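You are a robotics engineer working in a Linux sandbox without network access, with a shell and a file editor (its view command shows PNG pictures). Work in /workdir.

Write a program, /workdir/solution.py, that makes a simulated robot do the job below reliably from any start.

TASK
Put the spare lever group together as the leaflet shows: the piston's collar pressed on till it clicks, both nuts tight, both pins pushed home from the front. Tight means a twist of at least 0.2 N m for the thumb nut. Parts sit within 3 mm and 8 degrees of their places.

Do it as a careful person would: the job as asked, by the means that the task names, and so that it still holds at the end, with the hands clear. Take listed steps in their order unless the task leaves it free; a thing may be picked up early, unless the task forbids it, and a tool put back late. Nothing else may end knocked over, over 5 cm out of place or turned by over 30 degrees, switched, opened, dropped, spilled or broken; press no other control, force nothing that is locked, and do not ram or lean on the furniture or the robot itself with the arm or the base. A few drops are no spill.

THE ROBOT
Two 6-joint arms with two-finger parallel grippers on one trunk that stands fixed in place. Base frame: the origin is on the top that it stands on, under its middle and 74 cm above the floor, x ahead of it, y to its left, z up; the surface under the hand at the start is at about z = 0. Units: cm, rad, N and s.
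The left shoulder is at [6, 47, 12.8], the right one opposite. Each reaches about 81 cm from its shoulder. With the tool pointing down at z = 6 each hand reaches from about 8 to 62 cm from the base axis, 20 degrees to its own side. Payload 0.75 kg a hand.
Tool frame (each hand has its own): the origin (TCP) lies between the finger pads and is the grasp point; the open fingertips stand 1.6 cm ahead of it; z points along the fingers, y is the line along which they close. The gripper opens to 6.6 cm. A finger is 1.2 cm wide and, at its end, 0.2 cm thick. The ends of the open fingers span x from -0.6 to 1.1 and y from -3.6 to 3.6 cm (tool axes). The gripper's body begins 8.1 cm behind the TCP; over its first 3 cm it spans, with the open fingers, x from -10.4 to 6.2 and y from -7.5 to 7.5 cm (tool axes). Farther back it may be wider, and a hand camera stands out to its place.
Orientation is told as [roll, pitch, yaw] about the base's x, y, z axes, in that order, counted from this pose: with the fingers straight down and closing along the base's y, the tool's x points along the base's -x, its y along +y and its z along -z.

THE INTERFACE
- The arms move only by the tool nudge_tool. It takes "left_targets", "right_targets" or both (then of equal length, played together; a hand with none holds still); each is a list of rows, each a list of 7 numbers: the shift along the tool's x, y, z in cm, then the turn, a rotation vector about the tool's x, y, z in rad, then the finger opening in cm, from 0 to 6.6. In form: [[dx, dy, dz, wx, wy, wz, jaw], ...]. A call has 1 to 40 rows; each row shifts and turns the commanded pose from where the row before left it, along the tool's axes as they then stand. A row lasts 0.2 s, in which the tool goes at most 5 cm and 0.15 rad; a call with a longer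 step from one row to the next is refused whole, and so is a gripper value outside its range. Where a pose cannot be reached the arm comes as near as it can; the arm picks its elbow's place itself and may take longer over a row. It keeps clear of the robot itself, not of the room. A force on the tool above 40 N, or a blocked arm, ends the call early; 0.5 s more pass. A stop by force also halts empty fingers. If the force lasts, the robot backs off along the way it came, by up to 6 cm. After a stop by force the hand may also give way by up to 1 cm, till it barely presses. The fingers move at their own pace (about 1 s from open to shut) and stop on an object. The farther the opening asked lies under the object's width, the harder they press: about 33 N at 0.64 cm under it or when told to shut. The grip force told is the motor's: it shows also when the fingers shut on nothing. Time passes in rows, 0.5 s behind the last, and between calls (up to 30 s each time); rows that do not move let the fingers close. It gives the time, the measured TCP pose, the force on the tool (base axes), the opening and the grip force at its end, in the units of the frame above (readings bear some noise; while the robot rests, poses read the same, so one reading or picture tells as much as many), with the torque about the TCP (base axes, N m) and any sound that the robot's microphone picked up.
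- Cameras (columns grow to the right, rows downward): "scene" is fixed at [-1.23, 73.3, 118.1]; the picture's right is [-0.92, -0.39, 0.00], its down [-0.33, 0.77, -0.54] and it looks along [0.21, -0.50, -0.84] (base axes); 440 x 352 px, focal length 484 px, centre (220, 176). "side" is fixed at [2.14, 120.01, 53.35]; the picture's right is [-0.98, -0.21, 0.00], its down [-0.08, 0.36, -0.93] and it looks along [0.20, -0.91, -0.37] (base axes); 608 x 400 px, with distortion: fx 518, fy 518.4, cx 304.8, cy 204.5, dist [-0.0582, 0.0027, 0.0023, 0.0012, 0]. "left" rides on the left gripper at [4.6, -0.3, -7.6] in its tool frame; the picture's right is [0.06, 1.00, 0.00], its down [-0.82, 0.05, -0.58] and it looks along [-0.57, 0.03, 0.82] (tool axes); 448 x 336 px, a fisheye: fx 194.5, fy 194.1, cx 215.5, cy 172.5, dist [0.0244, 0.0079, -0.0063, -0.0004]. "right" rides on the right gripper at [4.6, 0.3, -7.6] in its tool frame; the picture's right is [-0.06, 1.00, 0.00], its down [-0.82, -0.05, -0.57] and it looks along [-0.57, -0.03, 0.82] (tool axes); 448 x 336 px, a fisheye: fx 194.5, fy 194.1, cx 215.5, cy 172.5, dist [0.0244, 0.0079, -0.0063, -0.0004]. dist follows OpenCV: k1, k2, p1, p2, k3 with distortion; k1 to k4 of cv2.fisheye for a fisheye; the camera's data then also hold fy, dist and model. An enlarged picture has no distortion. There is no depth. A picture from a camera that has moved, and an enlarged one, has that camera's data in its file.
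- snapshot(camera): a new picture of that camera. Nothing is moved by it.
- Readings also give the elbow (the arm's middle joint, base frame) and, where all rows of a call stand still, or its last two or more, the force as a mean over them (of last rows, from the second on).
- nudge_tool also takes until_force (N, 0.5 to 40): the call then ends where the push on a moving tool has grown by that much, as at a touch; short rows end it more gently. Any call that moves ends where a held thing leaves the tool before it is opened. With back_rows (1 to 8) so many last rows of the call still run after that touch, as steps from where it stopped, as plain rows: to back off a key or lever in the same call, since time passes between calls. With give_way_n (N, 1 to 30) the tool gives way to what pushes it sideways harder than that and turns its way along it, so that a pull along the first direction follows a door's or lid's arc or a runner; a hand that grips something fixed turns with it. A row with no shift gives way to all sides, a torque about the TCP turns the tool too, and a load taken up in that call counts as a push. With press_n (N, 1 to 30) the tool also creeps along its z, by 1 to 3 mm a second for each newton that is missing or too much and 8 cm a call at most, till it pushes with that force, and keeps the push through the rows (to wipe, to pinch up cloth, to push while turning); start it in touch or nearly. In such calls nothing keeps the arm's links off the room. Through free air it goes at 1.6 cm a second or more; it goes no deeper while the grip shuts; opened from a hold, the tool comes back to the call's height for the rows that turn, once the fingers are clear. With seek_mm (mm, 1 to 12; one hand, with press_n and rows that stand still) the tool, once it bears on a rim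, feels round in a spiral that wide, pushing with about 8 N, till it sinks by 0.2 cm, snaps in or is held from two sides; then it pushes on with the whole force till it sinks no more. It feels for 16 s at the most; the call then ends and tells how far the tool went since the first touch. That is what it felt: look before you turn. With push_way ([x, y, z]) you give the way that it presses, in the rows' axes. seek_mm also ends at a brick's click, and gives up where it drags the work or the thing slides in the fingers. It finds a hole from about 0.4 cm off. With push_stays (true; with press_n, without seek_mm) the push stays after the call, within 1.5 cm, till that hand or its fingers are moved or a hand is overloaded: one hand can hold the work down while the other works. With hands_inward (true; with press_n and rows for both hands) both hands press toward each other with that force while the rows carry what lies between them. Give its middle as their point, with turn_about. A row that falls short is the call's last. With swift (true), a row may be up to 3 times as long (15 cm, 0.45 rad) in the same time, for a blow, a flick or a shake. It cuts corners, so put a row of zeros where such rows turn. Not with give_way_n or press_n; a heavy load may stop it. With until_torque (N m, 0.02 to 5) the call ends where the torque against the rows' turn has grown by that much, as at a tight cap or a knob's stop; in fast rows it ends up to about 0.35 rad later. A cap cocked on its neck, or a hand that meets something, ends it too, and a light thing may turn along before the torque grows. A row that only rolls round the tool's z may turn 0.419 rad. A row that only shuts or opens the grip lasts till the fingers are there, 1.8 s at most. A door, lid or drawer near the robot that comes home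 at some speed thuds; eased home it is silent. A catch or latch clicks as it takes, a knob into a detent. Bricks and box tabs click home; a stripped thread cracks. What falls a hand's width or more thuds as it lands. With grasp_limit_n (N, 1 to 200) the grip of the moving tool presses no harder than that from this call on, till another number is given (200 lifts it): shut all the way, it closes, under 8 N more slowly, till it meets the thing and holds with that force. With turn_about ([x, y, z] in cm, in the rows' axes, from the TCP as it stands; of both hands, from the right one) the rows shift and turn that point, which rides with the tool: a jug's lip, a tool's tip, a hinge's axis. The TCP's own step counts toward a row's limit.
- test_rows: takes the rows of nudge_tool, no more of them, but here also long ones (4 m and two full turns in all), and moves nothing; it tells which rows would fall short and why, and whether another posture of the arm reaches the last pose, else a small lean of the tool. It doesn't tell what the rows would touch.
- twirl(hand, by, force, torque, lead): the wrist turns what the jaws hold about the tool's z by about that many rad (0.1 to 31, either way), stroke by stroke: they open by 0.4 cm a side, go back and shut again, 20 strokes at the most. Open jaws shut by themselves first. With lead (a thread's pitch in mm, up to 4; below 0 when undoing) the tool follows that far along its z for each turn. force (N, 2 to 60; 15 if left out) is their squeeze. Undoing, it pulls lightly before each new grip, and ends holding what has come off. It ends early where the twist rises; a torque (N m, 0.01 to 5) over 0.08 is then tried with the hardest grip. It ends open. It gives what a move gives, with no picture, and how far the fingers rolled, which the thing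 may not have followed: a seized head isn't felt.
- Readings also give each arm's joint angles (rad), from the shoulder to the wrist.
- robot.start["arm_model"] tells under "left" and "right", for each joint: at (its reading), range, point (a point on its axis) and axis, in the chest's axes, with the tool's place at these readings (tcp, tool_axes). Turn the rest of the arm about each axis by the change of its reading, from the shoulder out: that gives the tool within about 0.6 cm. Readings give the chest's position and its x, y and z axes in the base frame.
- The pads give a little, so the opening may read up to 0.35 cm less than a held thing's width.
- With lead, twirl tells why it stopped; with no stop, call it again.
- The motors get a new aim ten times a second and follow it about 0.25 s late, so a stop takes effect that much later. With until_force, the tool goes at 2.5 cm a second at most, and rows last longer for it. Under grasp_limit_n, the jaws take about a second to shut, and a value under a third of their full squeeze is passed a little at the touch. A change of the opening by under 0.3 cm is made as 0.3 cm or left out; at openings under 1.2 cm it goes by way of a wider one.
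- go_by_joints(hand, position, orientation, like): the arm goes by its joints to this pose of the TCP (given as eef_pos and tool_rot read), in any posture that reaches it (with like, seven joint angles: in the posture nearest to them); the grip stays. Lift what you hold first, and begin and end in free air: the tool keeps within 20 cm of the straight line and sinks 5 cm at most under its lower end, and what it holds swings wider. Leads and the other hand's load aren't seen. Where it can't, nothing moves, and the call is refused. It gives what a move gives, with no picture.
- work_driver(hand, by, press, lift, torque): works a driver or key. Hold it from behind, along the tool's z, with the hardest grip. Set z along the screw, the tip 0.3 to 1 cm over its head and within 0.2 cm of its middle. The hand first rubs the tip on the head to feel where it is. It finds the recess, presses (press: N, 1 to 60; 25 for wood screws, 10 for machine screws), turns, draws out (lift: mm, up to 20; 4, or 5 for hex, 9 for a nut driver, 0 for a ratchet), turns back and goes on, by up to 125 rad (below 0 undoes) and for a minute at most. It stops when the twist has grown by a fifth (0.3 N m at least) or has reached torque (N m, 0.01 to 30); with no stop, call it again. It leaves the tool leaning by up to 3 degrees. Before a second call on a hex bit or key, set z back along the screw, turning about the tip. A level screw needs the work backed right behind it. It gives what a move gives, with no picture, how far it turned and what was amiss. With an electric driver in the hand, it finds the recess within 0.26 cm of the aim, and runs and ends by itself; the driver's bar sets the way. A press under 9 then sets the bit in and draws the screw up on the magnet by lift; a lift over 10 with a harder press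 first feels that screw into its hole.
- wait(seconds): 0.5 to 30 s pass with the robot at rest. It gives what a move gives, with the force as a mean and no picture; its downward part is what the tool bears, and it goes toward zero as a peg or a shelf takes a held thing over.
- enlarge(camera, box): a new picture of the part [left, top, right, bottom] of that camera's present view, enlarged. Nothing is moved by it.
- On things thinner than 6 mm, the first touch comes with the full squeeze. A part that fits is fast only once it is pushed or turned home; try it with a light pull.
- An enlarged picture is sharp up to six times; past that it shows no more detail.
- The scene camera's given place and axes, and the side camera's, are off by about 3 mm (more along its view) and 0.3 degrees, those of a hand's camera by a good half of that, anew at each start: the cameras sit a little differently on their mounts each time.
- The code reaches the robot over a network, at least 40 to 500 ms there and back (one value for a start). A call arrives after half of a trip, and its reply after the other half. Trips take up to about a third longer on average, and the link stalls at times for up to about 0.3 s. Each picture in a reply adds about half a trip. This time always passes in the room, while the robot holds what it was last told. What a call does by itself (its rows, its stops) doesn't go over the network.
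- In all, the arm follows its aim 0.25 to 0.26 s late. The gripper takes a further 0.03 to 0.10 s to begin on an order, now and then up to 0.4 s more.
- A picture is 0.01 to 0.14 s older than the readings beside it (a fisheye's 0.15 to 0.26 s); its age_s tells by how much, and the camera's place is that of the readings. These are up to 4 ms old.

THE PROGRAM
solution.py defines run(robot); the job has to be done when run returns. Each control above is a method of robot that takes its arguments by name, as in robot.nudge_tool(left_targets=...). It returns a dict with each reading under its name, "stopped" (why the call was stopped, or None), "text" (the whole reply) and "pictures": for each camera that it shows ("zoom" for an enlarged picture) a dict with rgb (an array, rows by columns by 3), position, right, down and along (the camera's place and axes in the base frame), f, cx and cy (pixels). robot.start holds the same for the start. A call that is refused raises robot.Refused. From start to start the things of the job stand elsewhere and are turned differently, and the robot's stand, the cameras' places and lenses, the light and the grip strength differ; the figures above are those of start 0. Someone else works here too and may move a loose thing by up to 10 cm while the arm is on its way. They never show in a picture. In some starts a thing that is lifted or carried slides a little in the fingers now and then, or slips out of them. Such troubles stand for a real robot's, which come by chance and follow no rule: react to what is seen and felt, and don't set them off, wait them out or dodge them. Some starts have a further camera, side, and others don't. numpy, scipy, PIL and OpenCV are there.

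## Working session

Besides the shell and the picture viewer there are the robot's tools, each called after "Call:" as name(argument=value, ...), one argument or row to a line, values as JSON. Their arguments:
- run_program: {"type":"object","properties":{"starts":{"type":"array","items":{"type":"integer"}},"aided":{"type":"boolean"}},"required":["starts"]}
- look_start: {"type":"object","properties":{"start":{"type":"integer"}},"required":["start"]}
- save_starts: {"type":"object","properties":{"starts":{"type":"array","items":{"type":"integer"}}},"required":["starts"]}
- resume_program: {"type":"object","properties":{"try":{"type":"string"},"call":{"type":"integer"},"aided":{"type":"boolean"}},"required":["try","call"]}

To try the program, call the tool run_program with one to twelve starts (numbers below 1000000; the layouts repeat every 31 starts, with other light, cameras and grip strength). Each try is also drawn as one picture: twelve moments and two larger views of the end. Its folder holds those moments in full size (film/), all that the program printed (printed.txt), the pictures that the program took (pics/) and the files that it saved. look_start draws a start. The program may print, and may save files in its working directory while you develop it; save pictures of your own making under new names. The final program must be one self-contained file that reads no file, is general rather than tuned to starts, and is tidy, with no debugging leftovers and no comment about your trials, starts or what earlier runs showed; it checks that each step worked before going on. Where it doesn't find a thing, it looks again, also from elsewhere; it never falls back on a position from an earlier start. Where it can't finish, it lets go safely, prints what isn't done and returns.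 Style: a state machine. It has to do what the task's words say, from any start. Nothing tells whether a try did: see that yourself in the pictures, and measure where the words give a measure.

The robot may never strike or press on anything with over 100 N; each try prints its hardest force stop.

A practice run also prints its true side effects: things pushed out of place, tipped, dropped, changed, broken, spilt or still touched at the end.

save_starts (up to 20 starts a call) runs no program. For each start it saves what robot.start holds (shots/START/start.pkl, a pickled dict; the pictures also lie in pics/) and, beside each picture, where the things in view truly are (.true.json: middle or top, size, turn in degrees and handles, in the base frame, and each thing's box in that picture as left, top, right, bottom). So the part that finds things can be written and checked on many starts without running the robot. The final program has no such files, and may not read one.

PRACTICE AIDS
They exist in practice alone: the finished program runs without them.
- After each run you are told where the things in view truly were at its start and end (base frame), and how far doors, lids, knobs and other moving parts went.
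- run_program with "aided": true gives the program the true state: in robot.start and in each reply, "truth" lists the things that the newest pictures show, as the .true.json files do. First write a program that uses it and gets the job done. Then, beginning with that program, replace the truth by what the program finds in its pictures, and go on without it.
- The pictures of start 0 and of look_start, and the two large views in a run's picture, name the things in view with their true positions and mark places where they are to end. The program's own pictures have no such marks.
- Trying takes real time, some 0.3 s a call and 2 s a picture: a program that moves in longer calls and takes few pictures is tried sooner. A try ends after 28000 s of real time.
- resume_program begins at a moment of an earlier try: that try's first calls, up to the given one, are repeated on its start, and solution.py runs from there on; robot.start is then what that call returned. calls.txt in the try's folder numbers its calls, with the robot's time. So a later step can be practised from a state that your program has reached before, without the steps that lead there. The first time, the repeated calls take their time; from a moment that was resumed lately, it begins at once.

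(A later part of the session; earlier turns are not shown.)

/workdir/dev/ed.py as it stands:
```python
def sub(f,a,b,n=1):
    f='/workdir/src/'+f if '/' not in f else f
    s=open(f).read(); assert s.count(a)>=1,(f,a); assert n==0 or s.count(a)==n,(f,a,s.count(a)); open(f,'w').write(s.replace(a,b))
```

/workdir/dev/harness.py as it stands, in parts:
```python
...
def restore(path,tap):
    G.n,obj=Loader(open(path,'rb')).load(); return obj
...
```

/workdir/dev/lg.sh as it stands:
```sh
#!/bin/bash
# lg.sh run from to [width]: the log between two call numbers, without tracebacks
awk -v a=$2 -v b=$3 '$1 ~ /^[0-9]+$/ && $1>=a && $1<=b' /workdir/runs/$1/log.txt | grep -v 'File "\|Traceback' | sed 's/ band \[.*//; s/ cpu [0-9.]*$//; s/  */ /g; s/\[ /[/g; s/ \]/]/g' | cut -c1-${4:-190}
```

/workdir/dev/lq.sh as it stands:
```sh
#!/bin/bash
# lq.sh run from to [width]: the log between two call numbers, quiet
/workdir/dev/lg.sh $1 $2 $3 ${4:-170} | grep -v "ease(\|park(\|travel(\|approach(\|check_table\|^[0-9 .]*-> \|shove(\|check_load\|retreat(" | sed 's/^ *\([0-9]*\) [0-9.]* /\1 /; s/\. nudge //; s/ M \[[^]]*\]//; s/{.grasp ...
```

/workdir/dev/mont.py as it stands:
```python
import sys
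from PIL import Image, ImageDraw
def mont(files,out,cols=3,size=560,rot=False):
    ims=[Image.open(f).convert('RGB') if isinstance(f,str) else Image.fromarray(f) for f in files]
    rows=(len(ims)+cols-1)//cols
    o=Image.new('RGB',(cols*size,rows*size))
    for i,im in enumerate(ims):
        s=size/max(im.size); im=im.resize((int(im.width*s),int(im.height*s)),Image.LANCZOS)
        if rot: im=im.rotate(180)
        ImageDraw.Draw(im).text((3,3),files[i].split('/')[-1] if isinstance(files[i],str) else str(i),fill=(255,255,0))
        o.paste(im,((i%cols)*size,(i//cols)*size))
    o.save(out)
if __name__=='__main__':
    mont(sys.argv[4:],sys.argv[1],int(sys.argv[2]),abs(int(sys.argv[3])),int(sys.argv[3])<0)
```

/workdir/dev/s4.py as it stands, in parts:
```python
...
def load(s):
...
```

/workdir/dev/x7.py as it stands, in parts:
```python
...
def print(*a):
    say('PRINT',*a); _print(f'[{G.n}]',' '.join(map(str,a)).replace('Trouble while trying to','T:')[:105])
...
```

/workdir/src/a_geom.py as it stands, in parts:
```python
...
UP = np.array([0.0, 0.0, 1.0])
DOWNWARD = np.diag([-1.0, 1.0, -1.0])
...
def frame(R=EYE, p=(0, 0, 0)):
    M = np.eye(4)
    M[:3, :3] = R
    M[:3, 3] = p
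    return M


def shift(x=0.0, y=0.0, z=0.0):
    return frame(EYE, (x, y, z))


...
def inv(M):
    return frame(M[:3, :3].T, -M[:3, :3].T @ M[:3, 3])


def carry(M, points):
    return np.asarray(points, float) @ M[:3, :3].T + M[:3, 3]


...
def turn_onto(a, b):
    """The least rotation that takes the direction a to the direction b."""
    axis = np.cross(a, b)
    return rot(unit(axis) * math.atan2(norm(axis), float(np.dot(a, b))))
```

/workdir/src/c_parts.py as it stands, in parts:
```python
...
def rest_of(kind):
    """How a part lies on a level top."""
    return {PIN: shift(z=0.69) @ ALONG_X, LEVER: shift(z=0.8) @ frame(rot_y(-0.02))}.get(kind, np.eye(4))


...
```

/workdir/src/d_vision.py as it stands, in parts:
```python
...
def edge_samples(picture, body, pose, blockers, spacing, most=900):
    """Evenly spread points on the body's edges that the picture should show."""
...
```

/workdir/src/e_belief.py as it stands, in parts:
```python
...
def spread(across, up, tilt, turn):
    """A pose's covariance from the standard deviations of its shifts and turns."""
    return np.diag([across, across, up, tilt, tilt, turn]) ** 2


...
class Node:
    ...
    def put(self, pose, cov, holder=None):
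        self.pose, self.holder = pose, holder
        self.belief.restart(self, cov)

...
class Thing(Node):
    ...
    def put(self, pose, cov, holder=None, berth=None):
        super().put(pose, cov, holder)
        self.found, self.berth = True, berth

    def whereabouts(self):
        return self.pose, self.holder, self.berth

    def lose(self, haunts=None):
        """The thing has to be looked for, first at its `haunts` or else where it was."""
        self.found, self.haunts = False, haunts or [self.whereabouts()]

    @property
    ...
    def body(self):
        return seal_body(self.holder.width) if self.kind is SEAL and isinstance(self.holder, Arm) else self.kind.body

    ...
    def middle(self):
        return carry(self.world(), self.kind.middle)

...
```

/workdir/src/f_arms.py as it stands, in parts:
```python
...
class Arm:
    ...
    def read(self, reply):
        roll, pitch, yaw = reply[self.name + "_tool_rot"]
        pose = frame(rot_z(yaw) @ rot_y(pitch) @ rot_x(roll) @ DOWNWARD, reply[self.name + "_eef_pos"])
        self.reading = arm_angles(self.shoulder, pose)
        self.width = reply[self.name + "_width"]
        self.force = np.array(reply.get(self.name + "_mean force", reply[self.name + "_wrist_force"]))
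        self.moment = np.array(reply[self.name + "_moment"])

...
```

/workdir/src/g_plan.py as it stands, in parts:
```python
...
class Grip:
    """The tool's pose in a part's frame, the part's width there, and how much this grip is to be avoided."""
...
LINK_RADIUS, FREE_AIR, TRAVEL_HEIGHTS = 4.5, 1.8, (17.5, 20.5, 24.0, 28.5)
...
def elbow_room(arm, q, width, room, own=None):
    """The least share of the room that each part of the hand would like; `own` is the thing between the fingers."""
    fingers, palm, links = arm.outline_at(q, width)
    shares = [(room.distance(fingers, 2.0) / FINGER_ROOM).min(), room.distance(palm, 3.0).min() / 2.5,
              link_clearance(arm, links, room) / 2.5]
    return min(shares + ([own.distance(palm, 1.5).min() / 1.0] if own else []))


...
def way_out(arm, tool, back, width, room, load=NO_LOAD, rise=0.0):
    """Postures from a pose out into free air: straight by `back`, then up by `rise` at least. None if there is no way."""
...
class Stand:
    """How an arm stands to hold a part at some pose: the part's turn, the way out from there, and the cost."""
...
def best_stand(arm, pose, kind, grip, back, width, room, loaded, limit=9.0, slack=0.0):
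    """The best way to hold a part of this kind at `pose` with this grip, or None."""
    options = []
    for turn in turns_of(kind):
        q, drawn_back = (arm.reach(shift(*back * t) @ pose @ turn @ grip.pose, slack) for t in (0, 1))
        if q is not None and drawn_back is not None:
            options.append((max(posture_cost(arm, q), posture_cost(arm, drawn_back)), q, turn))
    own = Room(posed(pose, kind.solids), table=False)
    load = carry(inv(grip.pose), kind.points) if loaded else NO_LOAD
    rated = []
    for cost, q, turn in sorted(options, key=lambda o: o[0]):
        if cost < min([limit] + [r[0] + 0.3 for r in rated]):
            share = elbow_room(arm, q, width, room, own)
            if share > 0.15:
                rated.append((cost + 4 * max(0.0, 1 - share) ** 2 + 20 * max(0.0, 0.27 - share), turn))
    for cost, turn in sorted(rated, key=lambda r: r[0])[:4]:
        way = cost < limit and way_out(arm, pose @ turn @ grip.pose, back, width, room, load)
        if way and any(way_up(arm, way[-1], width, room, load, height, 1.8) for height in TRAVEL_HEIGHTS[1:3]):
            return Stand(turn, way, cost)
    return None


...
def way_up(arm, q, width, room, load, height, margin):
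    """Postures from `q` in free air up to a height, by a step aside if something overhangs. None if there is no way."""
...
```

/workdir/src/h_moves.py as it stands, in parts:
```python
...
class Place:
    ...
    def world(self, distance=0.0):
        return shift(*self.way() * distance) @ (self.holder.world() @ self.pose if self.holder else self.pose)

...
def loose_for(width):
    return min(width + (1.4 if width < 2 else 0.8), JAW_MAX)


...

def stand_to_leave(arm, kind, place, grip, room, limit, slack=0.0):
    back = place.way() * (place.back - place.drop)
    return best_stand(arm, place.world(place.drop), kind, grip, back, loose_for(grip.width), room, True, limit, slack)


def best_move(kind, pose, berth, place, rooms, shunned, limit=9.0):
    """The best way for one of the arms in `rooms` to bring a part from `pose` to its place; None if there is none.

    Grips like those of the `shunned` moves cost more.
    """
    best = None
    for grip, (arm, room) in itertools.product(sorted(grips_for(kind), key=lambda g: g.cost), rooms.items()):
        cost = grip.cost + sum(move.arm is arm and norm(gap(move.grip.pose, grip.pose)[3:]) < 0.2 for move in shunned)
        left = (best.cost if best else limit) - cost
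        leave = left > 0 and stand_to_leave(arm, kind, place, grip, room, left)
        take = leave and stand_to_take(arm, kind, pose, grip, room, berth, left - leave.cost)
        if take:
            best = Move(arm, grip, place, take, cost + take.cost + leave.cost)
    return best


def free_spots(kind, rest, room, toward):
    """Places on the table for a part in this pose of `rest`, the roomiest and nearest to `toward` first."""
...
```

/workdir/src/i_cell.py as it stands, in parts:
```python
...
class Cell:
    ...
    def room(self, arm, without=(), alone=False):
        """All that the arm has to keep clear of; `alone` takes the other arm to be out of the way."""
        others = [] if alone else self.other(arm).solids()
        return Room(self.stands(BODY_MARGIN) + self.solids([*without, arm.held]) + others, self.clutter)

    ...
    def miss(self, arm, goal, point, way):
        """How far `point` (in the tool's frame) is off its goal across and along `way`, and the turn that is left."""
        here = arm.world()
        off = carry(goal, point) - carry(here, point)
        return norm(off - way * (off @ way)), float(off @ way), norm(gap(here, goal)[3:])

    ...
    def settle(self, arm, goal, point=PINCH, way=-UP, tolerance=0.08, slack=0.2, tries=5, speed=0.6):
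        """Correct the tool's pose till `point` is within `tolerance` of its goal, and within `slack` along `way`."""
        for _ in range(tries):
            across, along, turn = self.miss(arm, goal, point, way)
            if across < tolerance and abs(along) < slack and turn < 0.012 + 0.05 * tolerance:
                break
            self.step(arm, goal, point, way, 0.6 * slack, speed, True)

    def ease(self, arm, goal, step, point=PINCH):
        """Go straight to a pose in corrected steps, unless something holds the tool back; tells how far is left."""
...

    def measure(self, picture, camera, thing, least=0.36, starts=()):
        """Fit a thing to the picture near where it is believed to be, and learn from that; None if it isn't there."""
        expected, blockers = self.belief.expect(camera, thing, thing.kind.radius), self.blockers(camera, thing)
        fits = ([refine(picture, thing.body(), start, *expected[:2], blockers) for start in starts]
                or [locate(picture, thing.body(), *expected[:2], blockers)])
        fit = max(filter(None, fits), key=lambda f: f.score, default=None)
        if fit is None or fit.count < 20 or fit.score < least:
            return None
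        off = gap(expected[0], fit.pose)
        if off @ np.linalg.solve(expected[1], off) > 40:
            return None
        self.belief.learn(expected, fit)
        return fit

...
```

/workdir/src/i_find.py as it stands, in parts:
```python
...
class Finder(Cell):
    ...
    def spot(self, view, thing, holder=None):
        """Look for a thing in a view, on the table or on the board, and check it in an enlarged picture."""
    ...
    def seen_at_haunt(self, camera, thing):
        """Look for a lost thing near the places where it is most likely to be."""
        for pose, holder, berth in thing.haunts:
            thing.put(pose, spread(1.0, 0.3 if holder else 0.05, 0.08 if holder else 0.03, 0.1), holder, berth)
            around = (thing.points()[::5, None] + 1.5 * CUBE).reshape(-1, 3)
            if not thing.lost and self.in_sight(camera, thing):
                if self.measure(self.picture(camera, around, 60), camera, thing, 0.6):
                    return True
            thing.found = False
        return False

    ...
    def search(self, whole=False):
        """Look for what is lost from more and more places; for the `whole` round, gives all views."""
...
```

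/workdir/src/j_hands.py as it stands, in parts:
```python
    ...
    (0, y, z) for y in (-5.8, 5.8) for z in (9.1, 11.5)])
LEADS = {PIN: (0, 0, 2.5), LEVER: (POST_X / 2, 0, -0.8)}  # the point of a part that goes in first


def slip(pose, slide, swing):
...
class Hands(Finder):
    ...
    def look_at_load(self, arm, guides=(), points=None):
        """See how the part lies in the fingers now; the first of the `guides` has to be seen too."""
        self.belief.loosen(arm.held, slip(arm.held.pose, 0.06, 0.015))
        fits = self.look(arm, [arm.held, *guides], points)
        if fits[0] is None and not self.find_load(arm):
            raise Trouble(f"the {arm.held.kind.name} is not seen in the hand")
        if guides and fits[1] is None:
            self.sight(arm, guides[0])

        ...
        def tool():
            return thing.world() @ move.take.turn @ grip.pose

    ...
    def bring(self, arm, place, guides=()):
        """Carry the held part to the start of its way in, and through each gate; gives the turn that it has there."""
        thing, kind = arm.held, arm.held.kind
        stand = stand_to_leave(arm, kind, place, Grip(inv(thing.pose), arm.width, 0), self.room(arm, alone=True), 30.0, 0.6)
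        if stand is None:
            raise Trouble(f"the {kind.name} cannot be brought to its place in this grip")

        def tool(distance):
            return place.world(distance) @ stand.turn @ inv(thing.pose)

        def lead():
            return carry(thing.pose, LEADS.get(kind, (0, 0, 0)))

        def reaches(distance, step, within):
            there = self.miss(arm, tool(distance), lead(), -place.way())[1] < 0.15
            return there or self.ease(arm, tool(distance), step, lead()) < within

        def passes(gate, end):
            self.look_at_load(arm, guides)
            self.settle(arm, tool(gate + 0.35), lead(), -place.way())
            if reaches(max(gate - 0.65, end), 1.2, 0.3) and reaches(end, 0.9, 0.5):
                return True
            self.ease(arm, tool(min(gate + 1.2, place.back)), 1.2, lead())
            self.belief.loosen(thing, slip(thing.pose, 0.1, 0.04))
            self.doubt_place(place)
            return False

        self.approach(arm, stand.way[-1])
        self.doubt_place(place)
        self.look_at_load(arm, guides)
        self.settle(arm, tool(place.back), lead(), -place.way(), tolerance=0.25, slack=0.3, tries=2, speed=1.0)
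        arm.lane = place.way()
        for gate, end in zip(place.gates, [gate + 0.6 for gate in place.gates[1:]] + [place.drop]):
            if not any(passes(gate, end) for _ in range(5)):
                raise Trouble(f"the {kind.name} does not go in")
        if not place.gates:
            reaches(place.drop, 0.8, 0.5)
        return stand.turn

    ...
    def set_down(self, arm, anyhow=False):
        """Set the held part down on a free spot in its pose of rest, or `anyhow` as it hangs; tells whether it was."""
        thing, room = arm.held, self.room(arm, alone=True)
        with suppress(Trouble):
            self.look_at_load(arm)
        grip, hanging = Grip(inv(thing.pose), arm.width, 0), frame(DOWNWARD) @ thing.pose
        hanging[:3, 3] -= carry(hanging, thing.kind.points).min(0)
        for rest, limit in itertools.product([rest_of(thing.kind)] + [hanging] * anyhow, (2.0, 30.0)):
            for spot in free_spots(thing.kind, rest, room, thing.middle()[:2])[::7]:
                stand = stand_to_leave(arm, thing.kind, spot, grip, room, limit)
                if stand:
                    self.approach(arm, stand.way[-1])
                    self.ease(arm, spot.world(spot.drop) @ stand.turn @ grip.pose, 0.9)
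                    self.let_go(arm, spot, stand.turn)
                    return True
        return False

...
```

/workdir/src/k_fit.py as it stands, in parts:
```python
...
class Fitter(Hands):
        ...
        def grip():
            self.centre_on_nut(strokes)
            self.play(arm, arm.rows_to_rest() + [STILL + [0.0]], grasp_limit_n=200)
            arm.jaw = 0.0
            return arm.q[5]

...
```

```bash
cd /workdir; dev/lq.sh 048_start1 745 800 150 | grep -v "group head" | head -75; echo; dev/lq.sh 048_start22 780 797 170
```

```text
745 r 4 pos [20.19 17.72 15.29] F [-0.3 17.6 0.6] w 1.25 27.9 
746 r 2 pos [20.24 17.71 15.31] F [-0.5 5. -1.] w 1.25 28.2 
747 r 2 pos [20.31 17.69 15.35] F [-0.7 9.7 1.4] w 1.25 28.2 
748 r 4 pos [20.4 17.71 15.35] F [-3.5 6.7 0.] w 1.25 28.1 
749 r 4 pos [19.77 17.76 15.39] F [0.7 -8.8 -2.3] w 1.25 27.7 
750 r 7 pos [18.88 17.91 15.47] F [0.8 10. 1.5] w 1.25 27.9 
751 r 2 pos [18.76 17.93 15.45] F [0. 7.9 0.3] w 1.25 28.8 
752 r 2 pos [18.59 17.94 15.41] F [0.3 1.9 -0.2] w 1.25 28.6 
753 see pin OK score 0.71 n 95 chi 0.0 off [0. -0. 0.01] [0.1 -0. 0.2] sd 0.14 err [0.42 -0.03 -0.09] tilt 90.1/88 yaw 32.8/-103.0
753 see lever OK score 0.84 n 433 chi 0.2 off [0.02 0.03 0.01] [-0. -0. -0.] sd 0.11 err [0.24 -0.17 0.07] tilt 0.4/0 yaw -102.4/-102.0
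754 r 3 pos [19.39 17.68 15.43] F [-0.7 -9.9 -3.5] w 1.25 28.7 
755 r 2 pos [19.48 17.73 15.52] F [-0.8 -6.8 -1.6] w 1.25 28.0 
756 r 2 pos [19.53 17.79 15.45] F [-0.6 6.1 1.1] w 1.25 28.3 
757 r 2 pos [19.53 17.79 15.46] F [0.1 6.4 1.4] w 1.25 28.2 
758 r 2 pos [19.53 17.79 15.46] F [0.3 6.7 0.7] w 1.25 28.5 
758 settled across 0.06 along -0.08 turn 1.1
759 r 4 pos [20.44 17.71 15.42] F [0. 12.2 0.8] w 1.25 28.6 
760 r 4 pos [20.58 17.74 15.37] F [-1.6 -2.9 -3.3] w 1.25 27.8 
761 r 4 pos [19.7 17.74 15.42] F [0.4 -3.6 -1.8] w 1.25 28.2 
762 r 6 pos [18.62 17.93 15.48] F [0.4 6.8 0.2] w 1.25 28.1 
763 see pin OK score 0.70 n 94 chi 0.0 off [0. 0. -0.01] [-0.1 -0. 0.1] sd 0.14 err [0.33 -0.03 -0.02] tilt 90.8/88 yaw 33.1/-104.0
763 see lever OK score 0.83 n 443 chi 0.6 off [0.02 0. -0.05] [-0. -0.1 -0.1] sd 0.11 err [0.24 -0.13 0.07] tilt 0.4/0 yaw -102.4/-102.0
764 r 3 pos [19.38 17.75 15.43] F [-0.9 5.6 -0.5] w 1.25 28.9 
765 r 2 pos [19.41 17.75 15.46] F [-0.3 3.9 -0.7] w 1.25 28.2 
766 r 2 pos [19.46 17.68 15.43] F [-0.3 -3.2 -2.1] w 1.25 28.1 
767 r 2 pos [19.39 17.83 15.44] F [0.1 11.9 2.1] w 1.25 28.3 
768 r 2 pos [19.49 17.8 15.27] F [0.5 13.3 1.7] w 1.25 27.8 
768 settled across 0.16 along -0.04 turn 1.1
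769 r 4 pos [20.19 17.62 15.35] F [-1.7 0.4 -1.2] w 1.25 28.7 
770 r 2 pos [20.22 17.62 15.37] F [0.4 5. -0.4] w 1.25 28.2 
771 r 2 pos [20.27 17.65 15.3] F [-0.4 5.7 0.9] w 1.25 28.5 
772 r 4 pos [20.6 17.7 15.28] F [-2.4 5.9 -1.1] w 1.25 28.4 
773 r 4 pos [19.87 17.79 15.27] F [1.4 10.9 0.5] w 1.25 27.9 
774 r 7 pos [18.75 17.92 15.26] F [1.1 7.5 0.5] w 1.25 28.4 
775 r 2 pos [18.58 17.97 15.35] F [0.4 10. 2.] w 1.25 28.8 
776 see pin OK score 0.67 n 95 chi 0.0 off [-0. 0. 0.] [-0.1 -0. 0.1] sd 0.14 err [0.42 -0. -0.11] tilt 89.7/89 yaw 34.0/-102.0
776 see lever OK score 0.82 n 439 chi 1.8 off [-0.09 -0.06 0.08] [0.2 -0. 0.2] sd 0.11 err [0.18 -0.11 0.07] tilt 0.4/0 yaw -102.6/-102.0
777 r 3 pos [19.5 17.93 15.34] F [0. 8.2 0.5] w 1.25 28.4 
778 r 2 pos [19.4 17.88 15.36] F [-0.9 -16.5 -2.9] w 1.25 28.4 
779 r 2 pos [19.56 17.99 15.59] F [-0.6 3.6 0.3] w 1.25 28.7 
780 r 2 pos [19.58 17.94 15.49] F [-1.1 5.9 0.6] w 1.25 28.4 
781 r 2 pos [19.56 17.93 15.47] F [0.7 -3.1 -2.6] w 1.25 29.1 
781 settled across 0.06 along -0.03 turn 0.8
782 r 4 pos [20.25 17.77 15.41] F [-1.8 0.6 -0.9] w 1.25 27.9 
783 r 2 pos [20.41 17.75 15.44] F [-0.2 0. -2.] w 1.25 28.2 
784 r 4 pos [20.62 17.8 15.41] F [-2. 9.4 0.8] w 1.25 28.3 
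785 r 4 pos [19.86 17.95 15.46] F [1.3 5.3 -0.3] w 1.25 28.4 
786 r 7 pos [18.83 18.03 15.49] F [-0.1 -3.5 -1.4] w 1.25 27.6 
787 r 2 pos [18.75 18.04 15.47] F [0.5 -4.6 -1.9] w 1.25 28.5 
787 TRACE bring < fit
787 CHECKPOINT t787 787
787 PRINT Trouble while trying to put a pin in: the pin does not go in
787 STATE recover | put a pin in | real 992
788 r 3 pos [18.72 18.06 15.5] F [0.4 -5.5 -2.] w 1.25 28.1 
788 withdraw(right,_)
789 r 6 pos [18.35 18.11 18.3] F [0.5 -1.2 -4.4] w 1.25 28.3 
789 STATE fit | put a pin in | real 993
789 bring(right,_,_)
791 r 2 pos [18.69 18.11 18.52] F [-0.2 -13.7 -2.1] w 1.25 28.0 
792 see pin OK score 0.72 n 96 chi 0.0 off [0. -0. -0.] [0.2 -0. 0.1] sd 0.14 err [0.39 -0. -0.06] tilt 90.0/88 yaw 31.9/-104.0
792 see lever OK score 0.85 n 412 chi 0.6 off [0.01 0.05 0.01] [-0.3 0.1 -0.1] sd 0.15 err [0.26 -0.12 0.07] tilt 0.4/0 yaw -102.4/-102.0
793 r 7 pos [18.65 18.18 15.19] F [-0.4 3.7 3.] w 1.25 28.7 
793 settled across 0.19 along -0.02 turn 0.2
794 see pin OK score 0.70 n 93 chi 0.0 off [0. -0. 0.01] [-0. 0. 0.] sd 0.09 err [0.38 -0.01 -0.09] tilt 90.1/88 yaw 32.2/-103.0
794 see lever OK score 0.81 n 428 chi 0.7 off [-0.03 -0.01 0.01] [0. -0.1 -0.] sd 0.05 err [0.26 -0.12 0.07] tilt 0.4/0 yaw -102.4/-102.0
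795 r 3 pos [19.45 18.04 15.18] F [-0.1 -1.2 -2.6] w 1.25 28.1 
796 r 2 pos [19.44 18.09 15.39] F [0.3 9. 0.4] w 1.25 28.3 
797 r 2 pos [19.44 18.03 15.3] F [-0.7 -9.2 -2.5] w 1.25 28.4 
798 r 2 pos [19.45 18.03 15.34] F [0.7 -3.1 -1.7] w 1.25 27.9 
799 r 2 pos [19.47 17.99 15.35] F [0.2 -7. -2.] w 1.25 28.0 
799 settled across 0.04 along -0.01 turn 1.2
800 r 4 pos [20.39 17.94 15.38] F [-0.2 7.1 1.2] w 1.25 28.5 

780 r 2 pos [31.21 -31.24 3.03] F [1.3 0.1 -1.] w 2.74 0.0 
780 settled across 0.05 along 0.06 turn 0.1
781 r 1 pos [31.21 -31.24 3.03] F [-0.3 -2. 0.1] w 2.74 0.1 
782 r 1 g4.0 pos [31.18 -31.25 3.03] F [-0.8 -1.5 0.2] w 1.32 5.7 
782 draw_out(right,_,_)
783 r 3 pos [30.66 -31.23 3.04] F [0.4 -0.8 0.2] w 1.32 5.6 
784 r 3 pos [30.17 -31.25 3.13] F [1. -3.7 0.7] w 1.32 5.9 
785 see parts board OK score 0.78 n 325 chi 1.0 off [0.05 0.18 0.05] [-0.3 -0.1 0.6] sd 0.50 err [-0.16 -0.66 0.] tilt 0.1/0 yaw -87.1/-86.0
785 see pin OK score 0.65 n 72 chi 1.3 off [-0.01 -0.04 0.17] [-1.9 0.1 0.1] sd 0.16 err [-0.22 -0.7 -0.08] tilt 91.3/88 yaw -29.1/-88.0
786 r 3 pos [29.67 -31.19 3.15] F [3. 1.5 -0.5] w 1.32 5.7 
787 r 3 pos [29.18 -31.25 3.13] F [0.4 -2. -0.1] w 1.32 5.9 
788 see parts board OK score 0.78 n 334 chi 2.5 off [0.04 0.55 0.04] [-0.7 0. 1.4] sd 0.50 err [-0.13 -0.71 0.] tilt 0.1/0 yaw -88.6/-88.0
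788 see pin OK score 0.65 n 74 chi 0.1 off [-0. -0.01 0.03] [0.1 -0. 0.1] sd 0.14 err [-0.2 -0.79 -0.1] tilt 91.6/88 yaw -31.2/-89.0
789 r 3 pos [29.67 -31.22 3.09] F [-0.1 2.6 1.] w 1.32 5.5 
790 r 3 pos [30.15 -31.24 3.07] F [-3.4 -0.4 0.] w 1.32 5.6 
791 r 3 pos [30.68 -31.23 3.03] F [-3.3 0.5 1.2] w 1.32 6.5 
792 r 3 pos [31.07 -31.24 3.02] F [-5.8 -2.3 0.9] w 1.32 5.8 
793 r 2 pos [31.11 -31.24 3.03] F [-0.8 -0.2 0.7] w 1.32 6.0 
793 let_go(right,_,_)
794 r 1 pos [31.12 -31.23 3.03] F [-3. -1. 0.6] w 1.32 5.8 
795 r 3 g200 pos [31.14 -31.22 3.05] F [-2.1 -1.4 0.2] w 2.83 0.1 
795 withdraw(right,_)
796 r 9 pos [28.64 -31.36 5.87] F [1. 0. -6.] w 2.83 0.1 
796 TRACE draw_out < take < fetch
796 CHECKPOINT t796 796
796 PRINT Trouble while trying to put a pin in: the pin does not come out
796 STATE recover | put a pin in | real 965
797 r 3 g200 pos [28.74 -31.32 6.03] F [0.8 -0.7 -6.3] w 3.62 0.0 
797 withdraw(right,_)
```

```bash
cd /workdir; cat > dev/pa.py <<'E'
"""attempts per gate: count of looks in each fit state"""
import sys,re,glob,collections
for pat in sys.argv[1:]:
  for d in sorted(glob.glob(f'/workdir/runs/{pat}_start*')):
    cur=None; out=[]; n=0
    for l in open(d+'/log.txt',errors='ignore'):
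        m=re.search(r'STATE (\w+) \| (.*?) \|',l)
        if m:
            if cur: out.append(f'{cur}:{n}')
            cur=m.group(2).split()[-2 if m.group(2).split()[-1] in('on','in') else -1][:4] if m.group(1)=='fit' else None; n=0
        elif cur and 'settled' in l: n+=1
    print(d.split('/')[-1],' '.join(out))
E
python3 dev/pa.py 047 048
```

```text
047_start1 line:2 pist:2 seal:3 ring:3 seal:3 coll:3 cove:1 cove:3 nut:2 nut:2 leve:2 pin:4 pin:0 pin:0 pin:0
047_start10 line:2 pist:2 seal:3 ring:3 seal:3 coll:0 coll:3 cove:1 cove:3 nut:1 nut:2 nut:2 leve:2 pin:2 pin:2
047_start11 
047_start14 
047_start2 line:2 pist:2 seal:3 ring:3 seal:3 coll:3 cove:1 cove:3 nut:2 nut:2 leve:2 pin:2 pin:2
047_start23 line:2 pist:2 seal:3 ring:3 seal:3 coll:3 cove:1 cove:3 cove:3 nut:2 nut:2 leve:2 pin:2 pin:2
047_start5 line:2 pist:1 pist:2 seal:3 ring:0 ring:3 seal:3 coll:3 cove:3 nut:2 nut:2 leve:2 pin:2 pin:2
047_start6 line:2
047_start7 line:2 pist:1 pist:2 seal:1 seal:3 ring:0 ring:3 seal:1 seal:3 coll:3 cove:3 nut:2 nut:2 leve:2 pin:2 pin:2
047_start9 line:0 line:0 line:2
048_start1 line:2 pist:2 seal:3 ring:3 seal:3 coll:3 cove:1 cove:3 nut:2 nut:2 leve:2 pin:6 pin:5 pin:2
048_start11 line:2 pist:2 seal:0 ring:3 seal:3 coll:3 cove:1 cove:3 nut:1 nut:2 nut:2 leve:3 pin:2 pin:2
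048_start14 line:2 pist:2 seal:3 ring:3 seal:0 seal:0 seal:0
048_start16 line:2 pist:2 seal:3 ring:3 seal:1 seal:3 coll:3 cove:1 cove:3 nut:1 nut:2 nut:2 leve:2 pin:2 pin:2
048_start18 line:2 pist:2 seal:3 ring:3 seal:3 coll:3 cove:1 cove:3 nut:2 nut:2 leve:2 pin:2 pin:2
048_start19 line:2 pist:2 seal:3 ring:3 seal:3 coll:3 cove:1 cove:3 nut:1 nut:2 nut:2 leve:2 pin:3 pin:2
048_start21 line:2 pist:2 seal:3 ring:3 seal:0 seal:0 seal:3 coll:3 cove:1 cove:1 cove:3 nut:2 nut:2 leve:2 pin:0 pin:0 pin:0 pin:0
048_start22 line:3 pist:2 seal:3 ring:3 seal:3 coll:3 cove:1 cove:3 nut:2 nut:2 leve:2 pin:2 pin:2
048_start6 line:2 pist:2 seal:3 ring:3 seal:3 coll:3 cove:3 nut:2 nut:2 leve:2 pin:0 pin:0 pin:0 pin:0
048_start9 line:2 pist:3 seal:3 ring:3 seal:3 coll:3 cove:3 nut:2 nut:2 leve:2 pin:2 pin:2
```

```bash
cd /workdir; cp -r src /tmp/src_048; cat > /tmp/e1.py <<'E'
exec(open('dev/ed.py').read())
sub('g_plan.py','''    rated = []
    for cost, q, turn in sorted(options, key=lambda o: o[0]):
        if cost < min([limit] + [r[0] + 0.3 for r in rated]):
            share = elbow_room(arm, q, width, room, own)
            if share > 0.15:
                rated.append((cost + 4 * max(0.0, 1 - share) ** 2 + 20 * max(0.0, 0.27 - share), turn))
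    for cost, turn in sorted(rated, key=lambda r: r[0])[:4]:
        way = cost < limit and way_out(arm, pose @ turn @ grip.pose, back, width, room, load)
        if way and any(way_up(arm, way[-1], width, room, load, height, 1.8) for height in TRAVEL_HEIGHTS[1:3]):
            return Stand(turn, way, cost)
    return None
''','''    options.sort(key=lambda o: o[0])
    rated = []
    for _ in range(6):
        while options and options[0][0] < min([limit] + [r[0] for r in rated]):
            cost, q, turn = options.pop(0)
            share = elbow_room(arm, q, width, room, own)
            if share > 0.15:
                rated.append((cost + 4 * max(0.0, 1 - share) ** 2 + 20 * max(0.0, 0.27 - share), turn))
        rated.sort(key=lambda r: r[0])
        if not rated or rated[0][0] >= limit:
            break
        cost, turn = rated.pop(0)
        way = way_out(arm, pose @ turn @ grip.pose, back, width, room, load)
        if way and any(way_up(arm, way[-1], width, room, load, height, 1.8) for height in TRAVEL_HEIGHTS[1:3]):
            return Stand(turn, way, cost)
    return None
''')
sub('h_moves.py','''def stand_to_leave(arm, kind, place, grip, room, limit, slack=0.0):
    back = place.way() * (place.back - place.drop)
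    return best_stand(arm, place.world(place.drop), kind, grip, back, loose_for(grip.width), room, True, limit, slack)
''','''def stand_to_leave(arm, kind, place, grip, room, limit, drop, slack=0.0):
    back = place.way() * (place.back - drop)
    return best_stand(arm, place.world(drop), kind, grip, back, loose_for(grip.width), room, True, limit, slack)


def stand_with_load(arm, place, room, limit):
    """The stand for leaving the held part as it lies in the fingers, or None; and how far before its place to let go."""
    best, drop = None, place.drop
    for sooner in (0.0, 0.2, 0.45):
        stand = stand_to_leave(arm, arm.held.kind, place, Grip(inv(arm.held.pose), arm.width, 0), room,
                               best.cost - 2.0 if best else limit, place.drop + sooner, 0.6)
        if stand:
            best, drop = stand, place.drop + sooner
    return best, drop
''')
sub('h_moves.py','stand_to_leave(arm, kind, place, grip, room, left)','stand_to_leave(arm, kind, place, grip, room, left, place.drop)')
sub('j_hands.py','''        stand = stand_to_leave(arm, kind, place, Grip(inv(thing.pose), arm.width, 0), self.room(arm, alone=True), 30.0, 0.6)
''','''        stand, drop = stand_with_load(arm, place, self.room(arm, alone=True), 30.0)
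''')
sub('j_hands.py','''        def tool(distance):
            return place.world(distance) @ stand.turn @ inv(thing.pose)

        def lead():
            return carry(thing.pose, LEADS.get(kind, (0, 0, 0)))

        def reaches(distance, step, within):
            there = self.miss(arm, tool(distance), lead(), -place.way())[1] < 0.15
            return there or self.ease(arm, tool(distance), step, lead()) < within

        def passes(gate, end):
            self.look_at_load(arm, guides)
            self.settle(arm, tool(gate + 0.35), lead(), -place.way())
            if reaches(max(gate - 0.65, end), 1.2, 0.3) and reaches(end, 0.9, 0.5):
                return True
''','''        def tool(distance, aside=(0, 0)):
            return shift(*turn_onto(UP, place.way()) @ (*aside, 0)) @ place.world(distance) @ stand.turn @ inv(thing.pose)

        def lead():
            return carry(thing.pose, LEADS.get(kind, (0, 0, 0)))

        def reaches(goal, step, within):
            return self.miss(arm, goal, lead(), -place.way())[1] < 0.15 or self.ease(arm, goal, step, lead()) < within

        def passes(gate, end, aside):
            self.look_at_load(arm, guides)
            self.settle(arm, tool(gate + 0.35, aside), lead(), -place.way())
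            if reaches(tool(max(gate - 0.65, end), aside), 1.2, 0.3) and reaches(tool(end, aside), 0.9, 0.5):
                return True
''')
sub('j_hands.py','''[gate + 0.6 for gate in place.gates[1:]] + [place.drop]):
            if not any(passes(gate, end) for _ in range(5)):''','''[gate + 0.6 for gate in place.gates[1:]] + [drop]):
            if not any(passes(gate, end, aside) for aside in AIMS_ASIDE):''')
sub('j_hands.py','reaches(place.drop, 0.8, 0.5)','reaches(tool(drop), 0.8, 0.5)')
sub('j_hands.py','''  # the point of a part that goes in first
''','''  # the point of a part that goes in first
AIMS_ASIDE = 0.13 * np.array([(0, 0), (0, 0), (0, 1), (0, -1), (1, 0), (-1, 0)])  # of one try after the other at a gate
''')
sub('j_hands.py','''        grip, hanging = Grip(inv(thing.pose), arm.width, 0), frame(DOWNWARD) @ thing.pose
''','''        hanging = frame(DOWNWARD) @ thing.pose
''')
sub('j_hands.py','''                stand = stand_to_leave(arm, thing.kind, spot, grip, room, limit)
''','''                stand, drop = stand_with_load(arm, spot, room, limit)
''')
sub('j_hands.py','spot.world(spot.drop) @ stand.turn @ grip.pose, 0.9)','spot.world(drop) @ stand.turn @ inv(thing.pose), 0.9)')
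sub('j_hands.py','''        if guides and fits[1] is None:
''','''        if guides and fits[1] is None and not self.is_hidden(arm.camera, guides[0]):
''')
sub('i_cell.py','''    def measure(self, picture,''','''    def is_hidden(self, camera, thing):
        """Whether other things hide nearly all of this one from the camera."""
        seen, whole = (len(edge_samples(camera.lens, thing.body(), inv(camera.world()) @ thing.world(), blockers, 3)[0])
                       for blockers in (self.blockers(camera, thing), ()))
        return seen < 0.2 * whole

    def measure(self, picture,''')
sub('i_find.py','''        for pose, holder, berth in thing.haunts:
            thing.put(pose, spread(1.0, 0.3 if holder else 0.05, 0.08 if holder else 0.03, 0.1), holder, berth)
''','''        for (pose, holder, berth), doubt in itertools.product(thing.haunts, (0.2, 1.0)):
            thing.put(pose, doubt ** 2 * spread(1.0, 0.3 if holder else 0.05, 0.08 if holder else 0.03, 0.1), holder, berth)
''')
E
python3 /tmp/e1.py; grep -n "def turn_onto" -A8 src/a_geom.py; sed -i 's/stand_to_leave(arm,t.kind,place,g,room,30,.6)/stand_to_leave(arm,t.kind,place,g,room,30,place.drop,.6)/' dev/*.py; grep -n "stand_to_leave" dev/*.py | head; python3 dev/build.py x7.py tries=4; cat dev/off.py
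```

```text
105:def turn_onto(a, b):
106-    """The least rotation that takes the direction a to the direction b."""
107-    axis = np.cross(a, b)
108-    return rot(unit(axis) * math.atan2(norm(axis), float(np.dot(a, b))))
109-
110-
dev/p1.py:32:                a=m.arm; m.leave=stand_to_leave(a,s.thing.kind,m.place,m.grip,cell.rooms(s.thing)[a],30); cell.other(a).reading=station(cell.other(a),*STATIONS[0])-cell.other(a).offsets; room=cell.room(a); load=carry(inv(m.grip.pose),s.thing.kind.points)
2763 lines
"""Offline planning on saved starts."""
import sys,glob,json,pickle,time
src=''.join(open(f).read()+'\n\n' for f in sorted(glob.glob('/workdir/src/*.py')))
DEV={'draw':0}
exec(compile(src,'src','exec')); exec(open('/workdir/dev/harness.py').read())
G.log=open('/tmp/off.log','w')
class Fake:
    def __init__(s,i): s.start=pickle.load(open(f'/workdir/shots/{i}/start.pkl','rb'))
def truths(i):
    return list({(t['name'],tuple(t['centre'])):t for f in glob.glob(f'/workdir/shots/{i}/pics/*.true.json') for t in json.load(open(f))['things']}.values())
def load_pic(path):
    d=json.load(open(path+'.json')); d['rgb']=np.array(Image.open(path+'.png').convert('RGB')); return d
```

```bash
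cd /workdir; cat > /tmp/e1.py <<'E'
exec(open('dev/ed.py').read())
sub('e_belief.py','''        """The thing has to be looked for, first at its `haunts` or else where it was."""
        self.found, self.haunts = False, haunts or [self.whereabouts()]
''','''        """The thing has to be looked for, first at its `haunts`, or else in its berth and where it was."""
        seated = [(self.berth.pose, self.berth.holder, self.berth)] if self.berth else []
        self.found, self.haunts = False, haunts or seated + [self.whereabouts()]
''')
E
python3 /tmp/e1.py; sed -i 's/cell.rooms(s.thing)\[a\],30)/cell.rooms(s.thing)[a],30,m.place.drop)/' dev/p1.py
cat > /tmp/t1.py <<'E'
exec(open('/workdir/dev/off.py').read())
for a in sys.argv[1:]:
    run,n=a.split(':')
    job=restore(f'/workdir/runs/{run}/ck_t{n}.pkl',None); cell=job.cell; s=job.step; t=s.thing; m=job.move; arm=m.arm; place=m.place
    t0=time.time(); st,drop=stand_with_load(arm,place,cell.room(arm,alone=True),30)
    print(a,st and round(st.cost,2),drop,place.drop,round(time.time()-t0,1), s.guides and cell.is_hidden(arm.camera,s.guides[0]))
    room=cell.room(arm,alone=True); t0=time.time()
    for k,spot in enumerate(free_spots(t.kind,rest_of(t.kind),room,t.middle()[:2])[::7]):
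        st,drop=stand_with_load(arm,spot,room,2.0)
        if st: print('  set down',k,round(st.cost,2),drop); break
    print('  ',round(time.time()-t0,1))
E
python3 /tmp/t1.py 048_start6:708 048_start14:260 048_start21:246 048_start21:395; ls runs/048_start21/ck*; python3 dev/p1.py 3 2>&1 | tail -25
```

```text
048_start6:708 2.85 0.08 0.08 0.1 False
  set down 0 0.11 0.25
   0.3
048_start14:260 0.21 4.3500000000000005 4.15 0.0 True
  set down 0 0.21 0.05
   0.1
048_start21:246 0.01 4.3500000000000005 4.15 0.1 True
  set down 0 0.12 0.05
   0.1
048_start21:395 0.14 1.85 1.85 0.0 False
  set down 0 1.33 0.05
   0.2
runs/048_start21/ck_00.pkl
runs/048_start21/ck_01.pkl
runs/048_start21/ck_02.pkl
runs/048_start21/ck_03.pkl
runs/048_start21/ck_04.pkl
runs/048_start21/ck_05.pkl
runs/048_start21/ck_06.pkl
runs/048_start21/ck_07.pkl
runs/048_start21/ck_08.pkl
runs/048_start21/ck_09.pkl
runs/048_start21/ck_10.pkl
runs/048_start21/ck_11.pkl
runs/048_start21/ck_12.pkl
runs/048_start21/ck_13.pkl
runs/048_start21/ck_14.pkl
runs/048_start21/ck_15.pkl
runs/048_start21/ck_16.pkl
runs/048_start21/ck_t246.pkl
runs/048_start21/ck_t248.pkl
runs/048_start21/ck_t395.pkl
runs/048_start21/ck_t408.pkl
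3 li:l2.4 pi:l0.3R pi:r1.0 se:l2.5 sp:l2.5 se:r0.3 co:r2.4 [r3] co:r1.2 [r8] th:r0.0 turn:l36/0.0,r0/1.8 th:r1.0 turn:l16/2.0,r2/1.7 [r20] le:r0.4 pi:r2.1 pi:r2.5 [l38] [l45]
```

```bash
cd /workdir; python3 dev/p1.py 25 13 2>&1 | tail; cat dev/p1.py; python3 dev/mont.py /tmp/m.png 2 640 shots/25/pics/000_scene.png shots/25/pics/000_side.png shots/13/pics/000_scene.png; python3 - <<'E'
import json,glob,math
for i in range(31):
    T={t['name']:t for f in glob.glob(f'/workdir/shots/{i}/pics/*.true.json') for t in json.load(open(f))['things']}
    h=[t for n,t in T.items() if 'head' in n][0]
    if i==0: print(h)
    a=math.radians(h.get('turned',h.get('turn',0)) if not isinstance(h.get('turned',0),list) else h['turned'][-1]); c=h['centre']; x,y=c[0]-4.01*math.cos(a),c[1]-4.01*math.sin(a)
    print(i,round(x,1),round(y,1),round(math.degrees(a)),'d',round(min(math.hypot(x-6,y-47),math.hypot(x-6,y+47)),1),end=' | ')
E
```

```text
25 li:l2.2 pi:l4.3 se:l2.3 sp:l2.5 se:l2.3 co:l2.1 [NONE] co:r0.1R co:r6.7 [r33] th:r0.8 turn:l15/2.0,r7/2.0 th:r4.6 turn:l28/0.3,r24/0.1 [r40] le:r3.2 pi:r1.8 pi:NONE(6s) [r90] [r90]
13 li:l1.4 pi:l1.9 se:l1.4 sp:l1.4 se:l1.4 co:l1.4 [l22] co:r0.1R co:l2.1 [r28] th:r1.3 turn:l22/0.3,r15/2.0 th:r1.9 turn:l0/1.8,r19/1.7 [r30] le:r1.4 pi:r1.7 pi:r0.6 [l52] [l52]
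exec(open('/workdir/dev/off.py').read())
# plan and route all steps offline on all layouts; clutter from the true boxes
def job_for(lay):
    job=Job(Fake(lay)); cell=job.cell; T=truths(lay); used=[]
    for t in cell.things[:10]:
        c=[x for x in T if NAMES.get(x['name']) is t.kind and not any(x is u for u in used)]
        if not c and t.kind is BOARD:
            cv=[x for x in T if x['name'] in('cylinder cover','hand lever')][0]; t.put(true_pose(cv)@inv(ON_BOARD[cv['name']=='hand lever'][1]),spread(.1,.1,.01,.01)); continue
        if not c: t.put(shift(*((-2+5*(t is cell.things[9]),-9,.8) if t.kind is NUT else (20,20,0))),spread(.1,.1,.01,.01),cell.things[1] if t.kind is NUT else None); continue
        used.append(c[0]); P=true_pose(c[0]); b=cell.things[1]
        t.put(inv(b.world())@P,spread(.1,.1,.01,.01),b) if t.kind is NUT else t.put(P,spread(.1,.1,.01,.01))
    cell.clutter=BoxClutter(T)
    for a in cell.arms: a.reading=station(a,*STATIONS[0])
    return job
class Got(Exception): pass
def probe(cell,f):
    def ap(arm,goal):
        cell.other(arm).reading=station(cell.other(arm),*STATIONS[0]); arm.reading=station(arm,*STATIONS[0])
        raise Got(arm.name[0]+f"{math.degrees(math.pi-tilt_of(arm.pose_at(goal))):.0f}"+('' if cell.route(arm,goal) else '!'))
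    cell.set_jaw=lambda *a,**k: None; cell.approach=ap
    try: f()
    except Got as e: return f' [{e}]'
    except Trouble as e: return ' [NONE]'
def plan_all(job,line):
    cell=job.cell
    for s in job.steps:
        if s.place:
            for k in range(2):
                t0=time.time(); cell.reckon_with(s.thing.kind.kg); m=first_move(s.thing,s.place,cell.rooms(s.thing),[])
                line+=f" {s.thing.kind.name[:2]}:"+(f"{m.arm.name[0]}{m.cost:.1f}{'' if m.place is s.place else 'R'}" if m else 'NONE')+(f"({time.time()-t0:.0f}s)" if time.time()-t0>4 else '')
                if not m: break
                a=m.arm; m.leave=stand_to_leave(a,s.thing.kind,m.place,m.grip,cell.rooms(s.thing)[a],30,m.place.drop); cell.other(a).reading=station(cell.other(a),*STATIONS[0])-cell.other(a).offsets; room=cell.room(a); load=carry(inv(m.grip.pose),s.thing.kind.points)
                if route(a,m.take.way[-1],wide_for(m.grip),room,NO_LOAD) is None: line+='!1'
                a.reading=m.take.way[-1]-a.offsets
                if route(a,m.leave.way[-1],m.grip.width,cell.room(a,[s.thing]),load) is None: line+='!2'
                a.reading=m.leave.way[-1]-a.offsets
                if route(a,station(a,*STATIONS[0]),6.6,cell.room(a,[s.thing]),NO_LOAD) is None: line+='!3'
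                if m.place is s.place: break
                s.thing.put(m.place.pose,spread(.1,.1,.01,.01))
            s.thing.put(s.place.pose,spread(.1,.1,.01,.01),s.place.holder,s.place)
            cell.reckon_with(0.0)
            if s.thing.kind is COVER: line+=probe(cell,lambda: cell.press_cover(s.thing,job.piston))
        elif s.text.startswith(('press','turn the','push')):
            line+=probe(cell,s.action)
        elif 'down' in s.text:
            s.thing.pose[2,3]=10.6; st=[(a,*x) for a in cell.arms for x in [cell.turning_stand(a,s.thing)] if x]
            line+=' turn:'+(','.join(f"{a.name[0]}{math.degrees(math.pi-tilt_of(a.pose_at(q))):.0f}/{sp:.1f}" for a,q,sp in st) or 'NONE')
    print(line,flush=True)
if __name__=='__main__':
    for d in sys.argv[1:]:
        if 'start' in d:
            job=restore(f'/workdir/runs/{d}/ck_00.pkl',None); plan_all(job,d)
        else: plan_all(job_for(int(d)),d)
{'name': 'spare group head', 'centre': [27.0, 6.0, 7.9], 'size': [21.2, 11.6, 15.8], 'yaw': 89.0, 'tilt': 0, 'foot_top_z': [0.0, 15.8], 'box': [70, -26, 331, 87]}
0 23.0 6.0 0 d 44.4 | 1 19.4 8.9 0 d 40.4 | 2 28.9 3.6 0 d 49.1 | 3 32.1 -8.2 0 d 46.8 | 4 26.5 7.2 0 d 44.8 | 5 32.8 -7.1 0 d 48.1 | 6 19.3 -0.9 0 d 48.0 | 7 34.2 -10.4 0 d 46.2 | 8 27.2 -7.7 0 d 44.6 | 9 28.7 -6.7 0 d 46.2 | 10 32.3 4.2 0 d 50.2 | 11 32.6 6.1 0 d 48.8 | 12 35.3 6.4 0 d 50.1 | 13 36.4 -1.2 0 d 55.0 | 14 22.9 -8.4 0 d 42.1 | 15 31.7 -1.4 0 d 52.3 | 16 31.6 6.4 0 d 48.0 | 17 18.6 3.9 0 d 44.9 | 18 30.0 3.6 0 d 49.6 | 19 28.6 8.1 0 d 45.0 | 20 17.5 3.7 0 d 44.8 | 21 19.9 7.0 0 d 42.3 | 22 27.3 3.5 0 d 48.4 | 23 31.9 -0.7 0 d 53.0 | 24 30.7 -3.8 0 d 49.8 | 25 42.1 2.4 0 d 57.4 | 26 26.5 3.4 0 d 48.2 | 27 23.1 -0.5 0 d 49.5 | 28 20.3 -4.6 0 d 44.7 | 29 27.1 1.1 0 d 50.5 | 30 10.6 24.3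 0 d 23.2 | 
```

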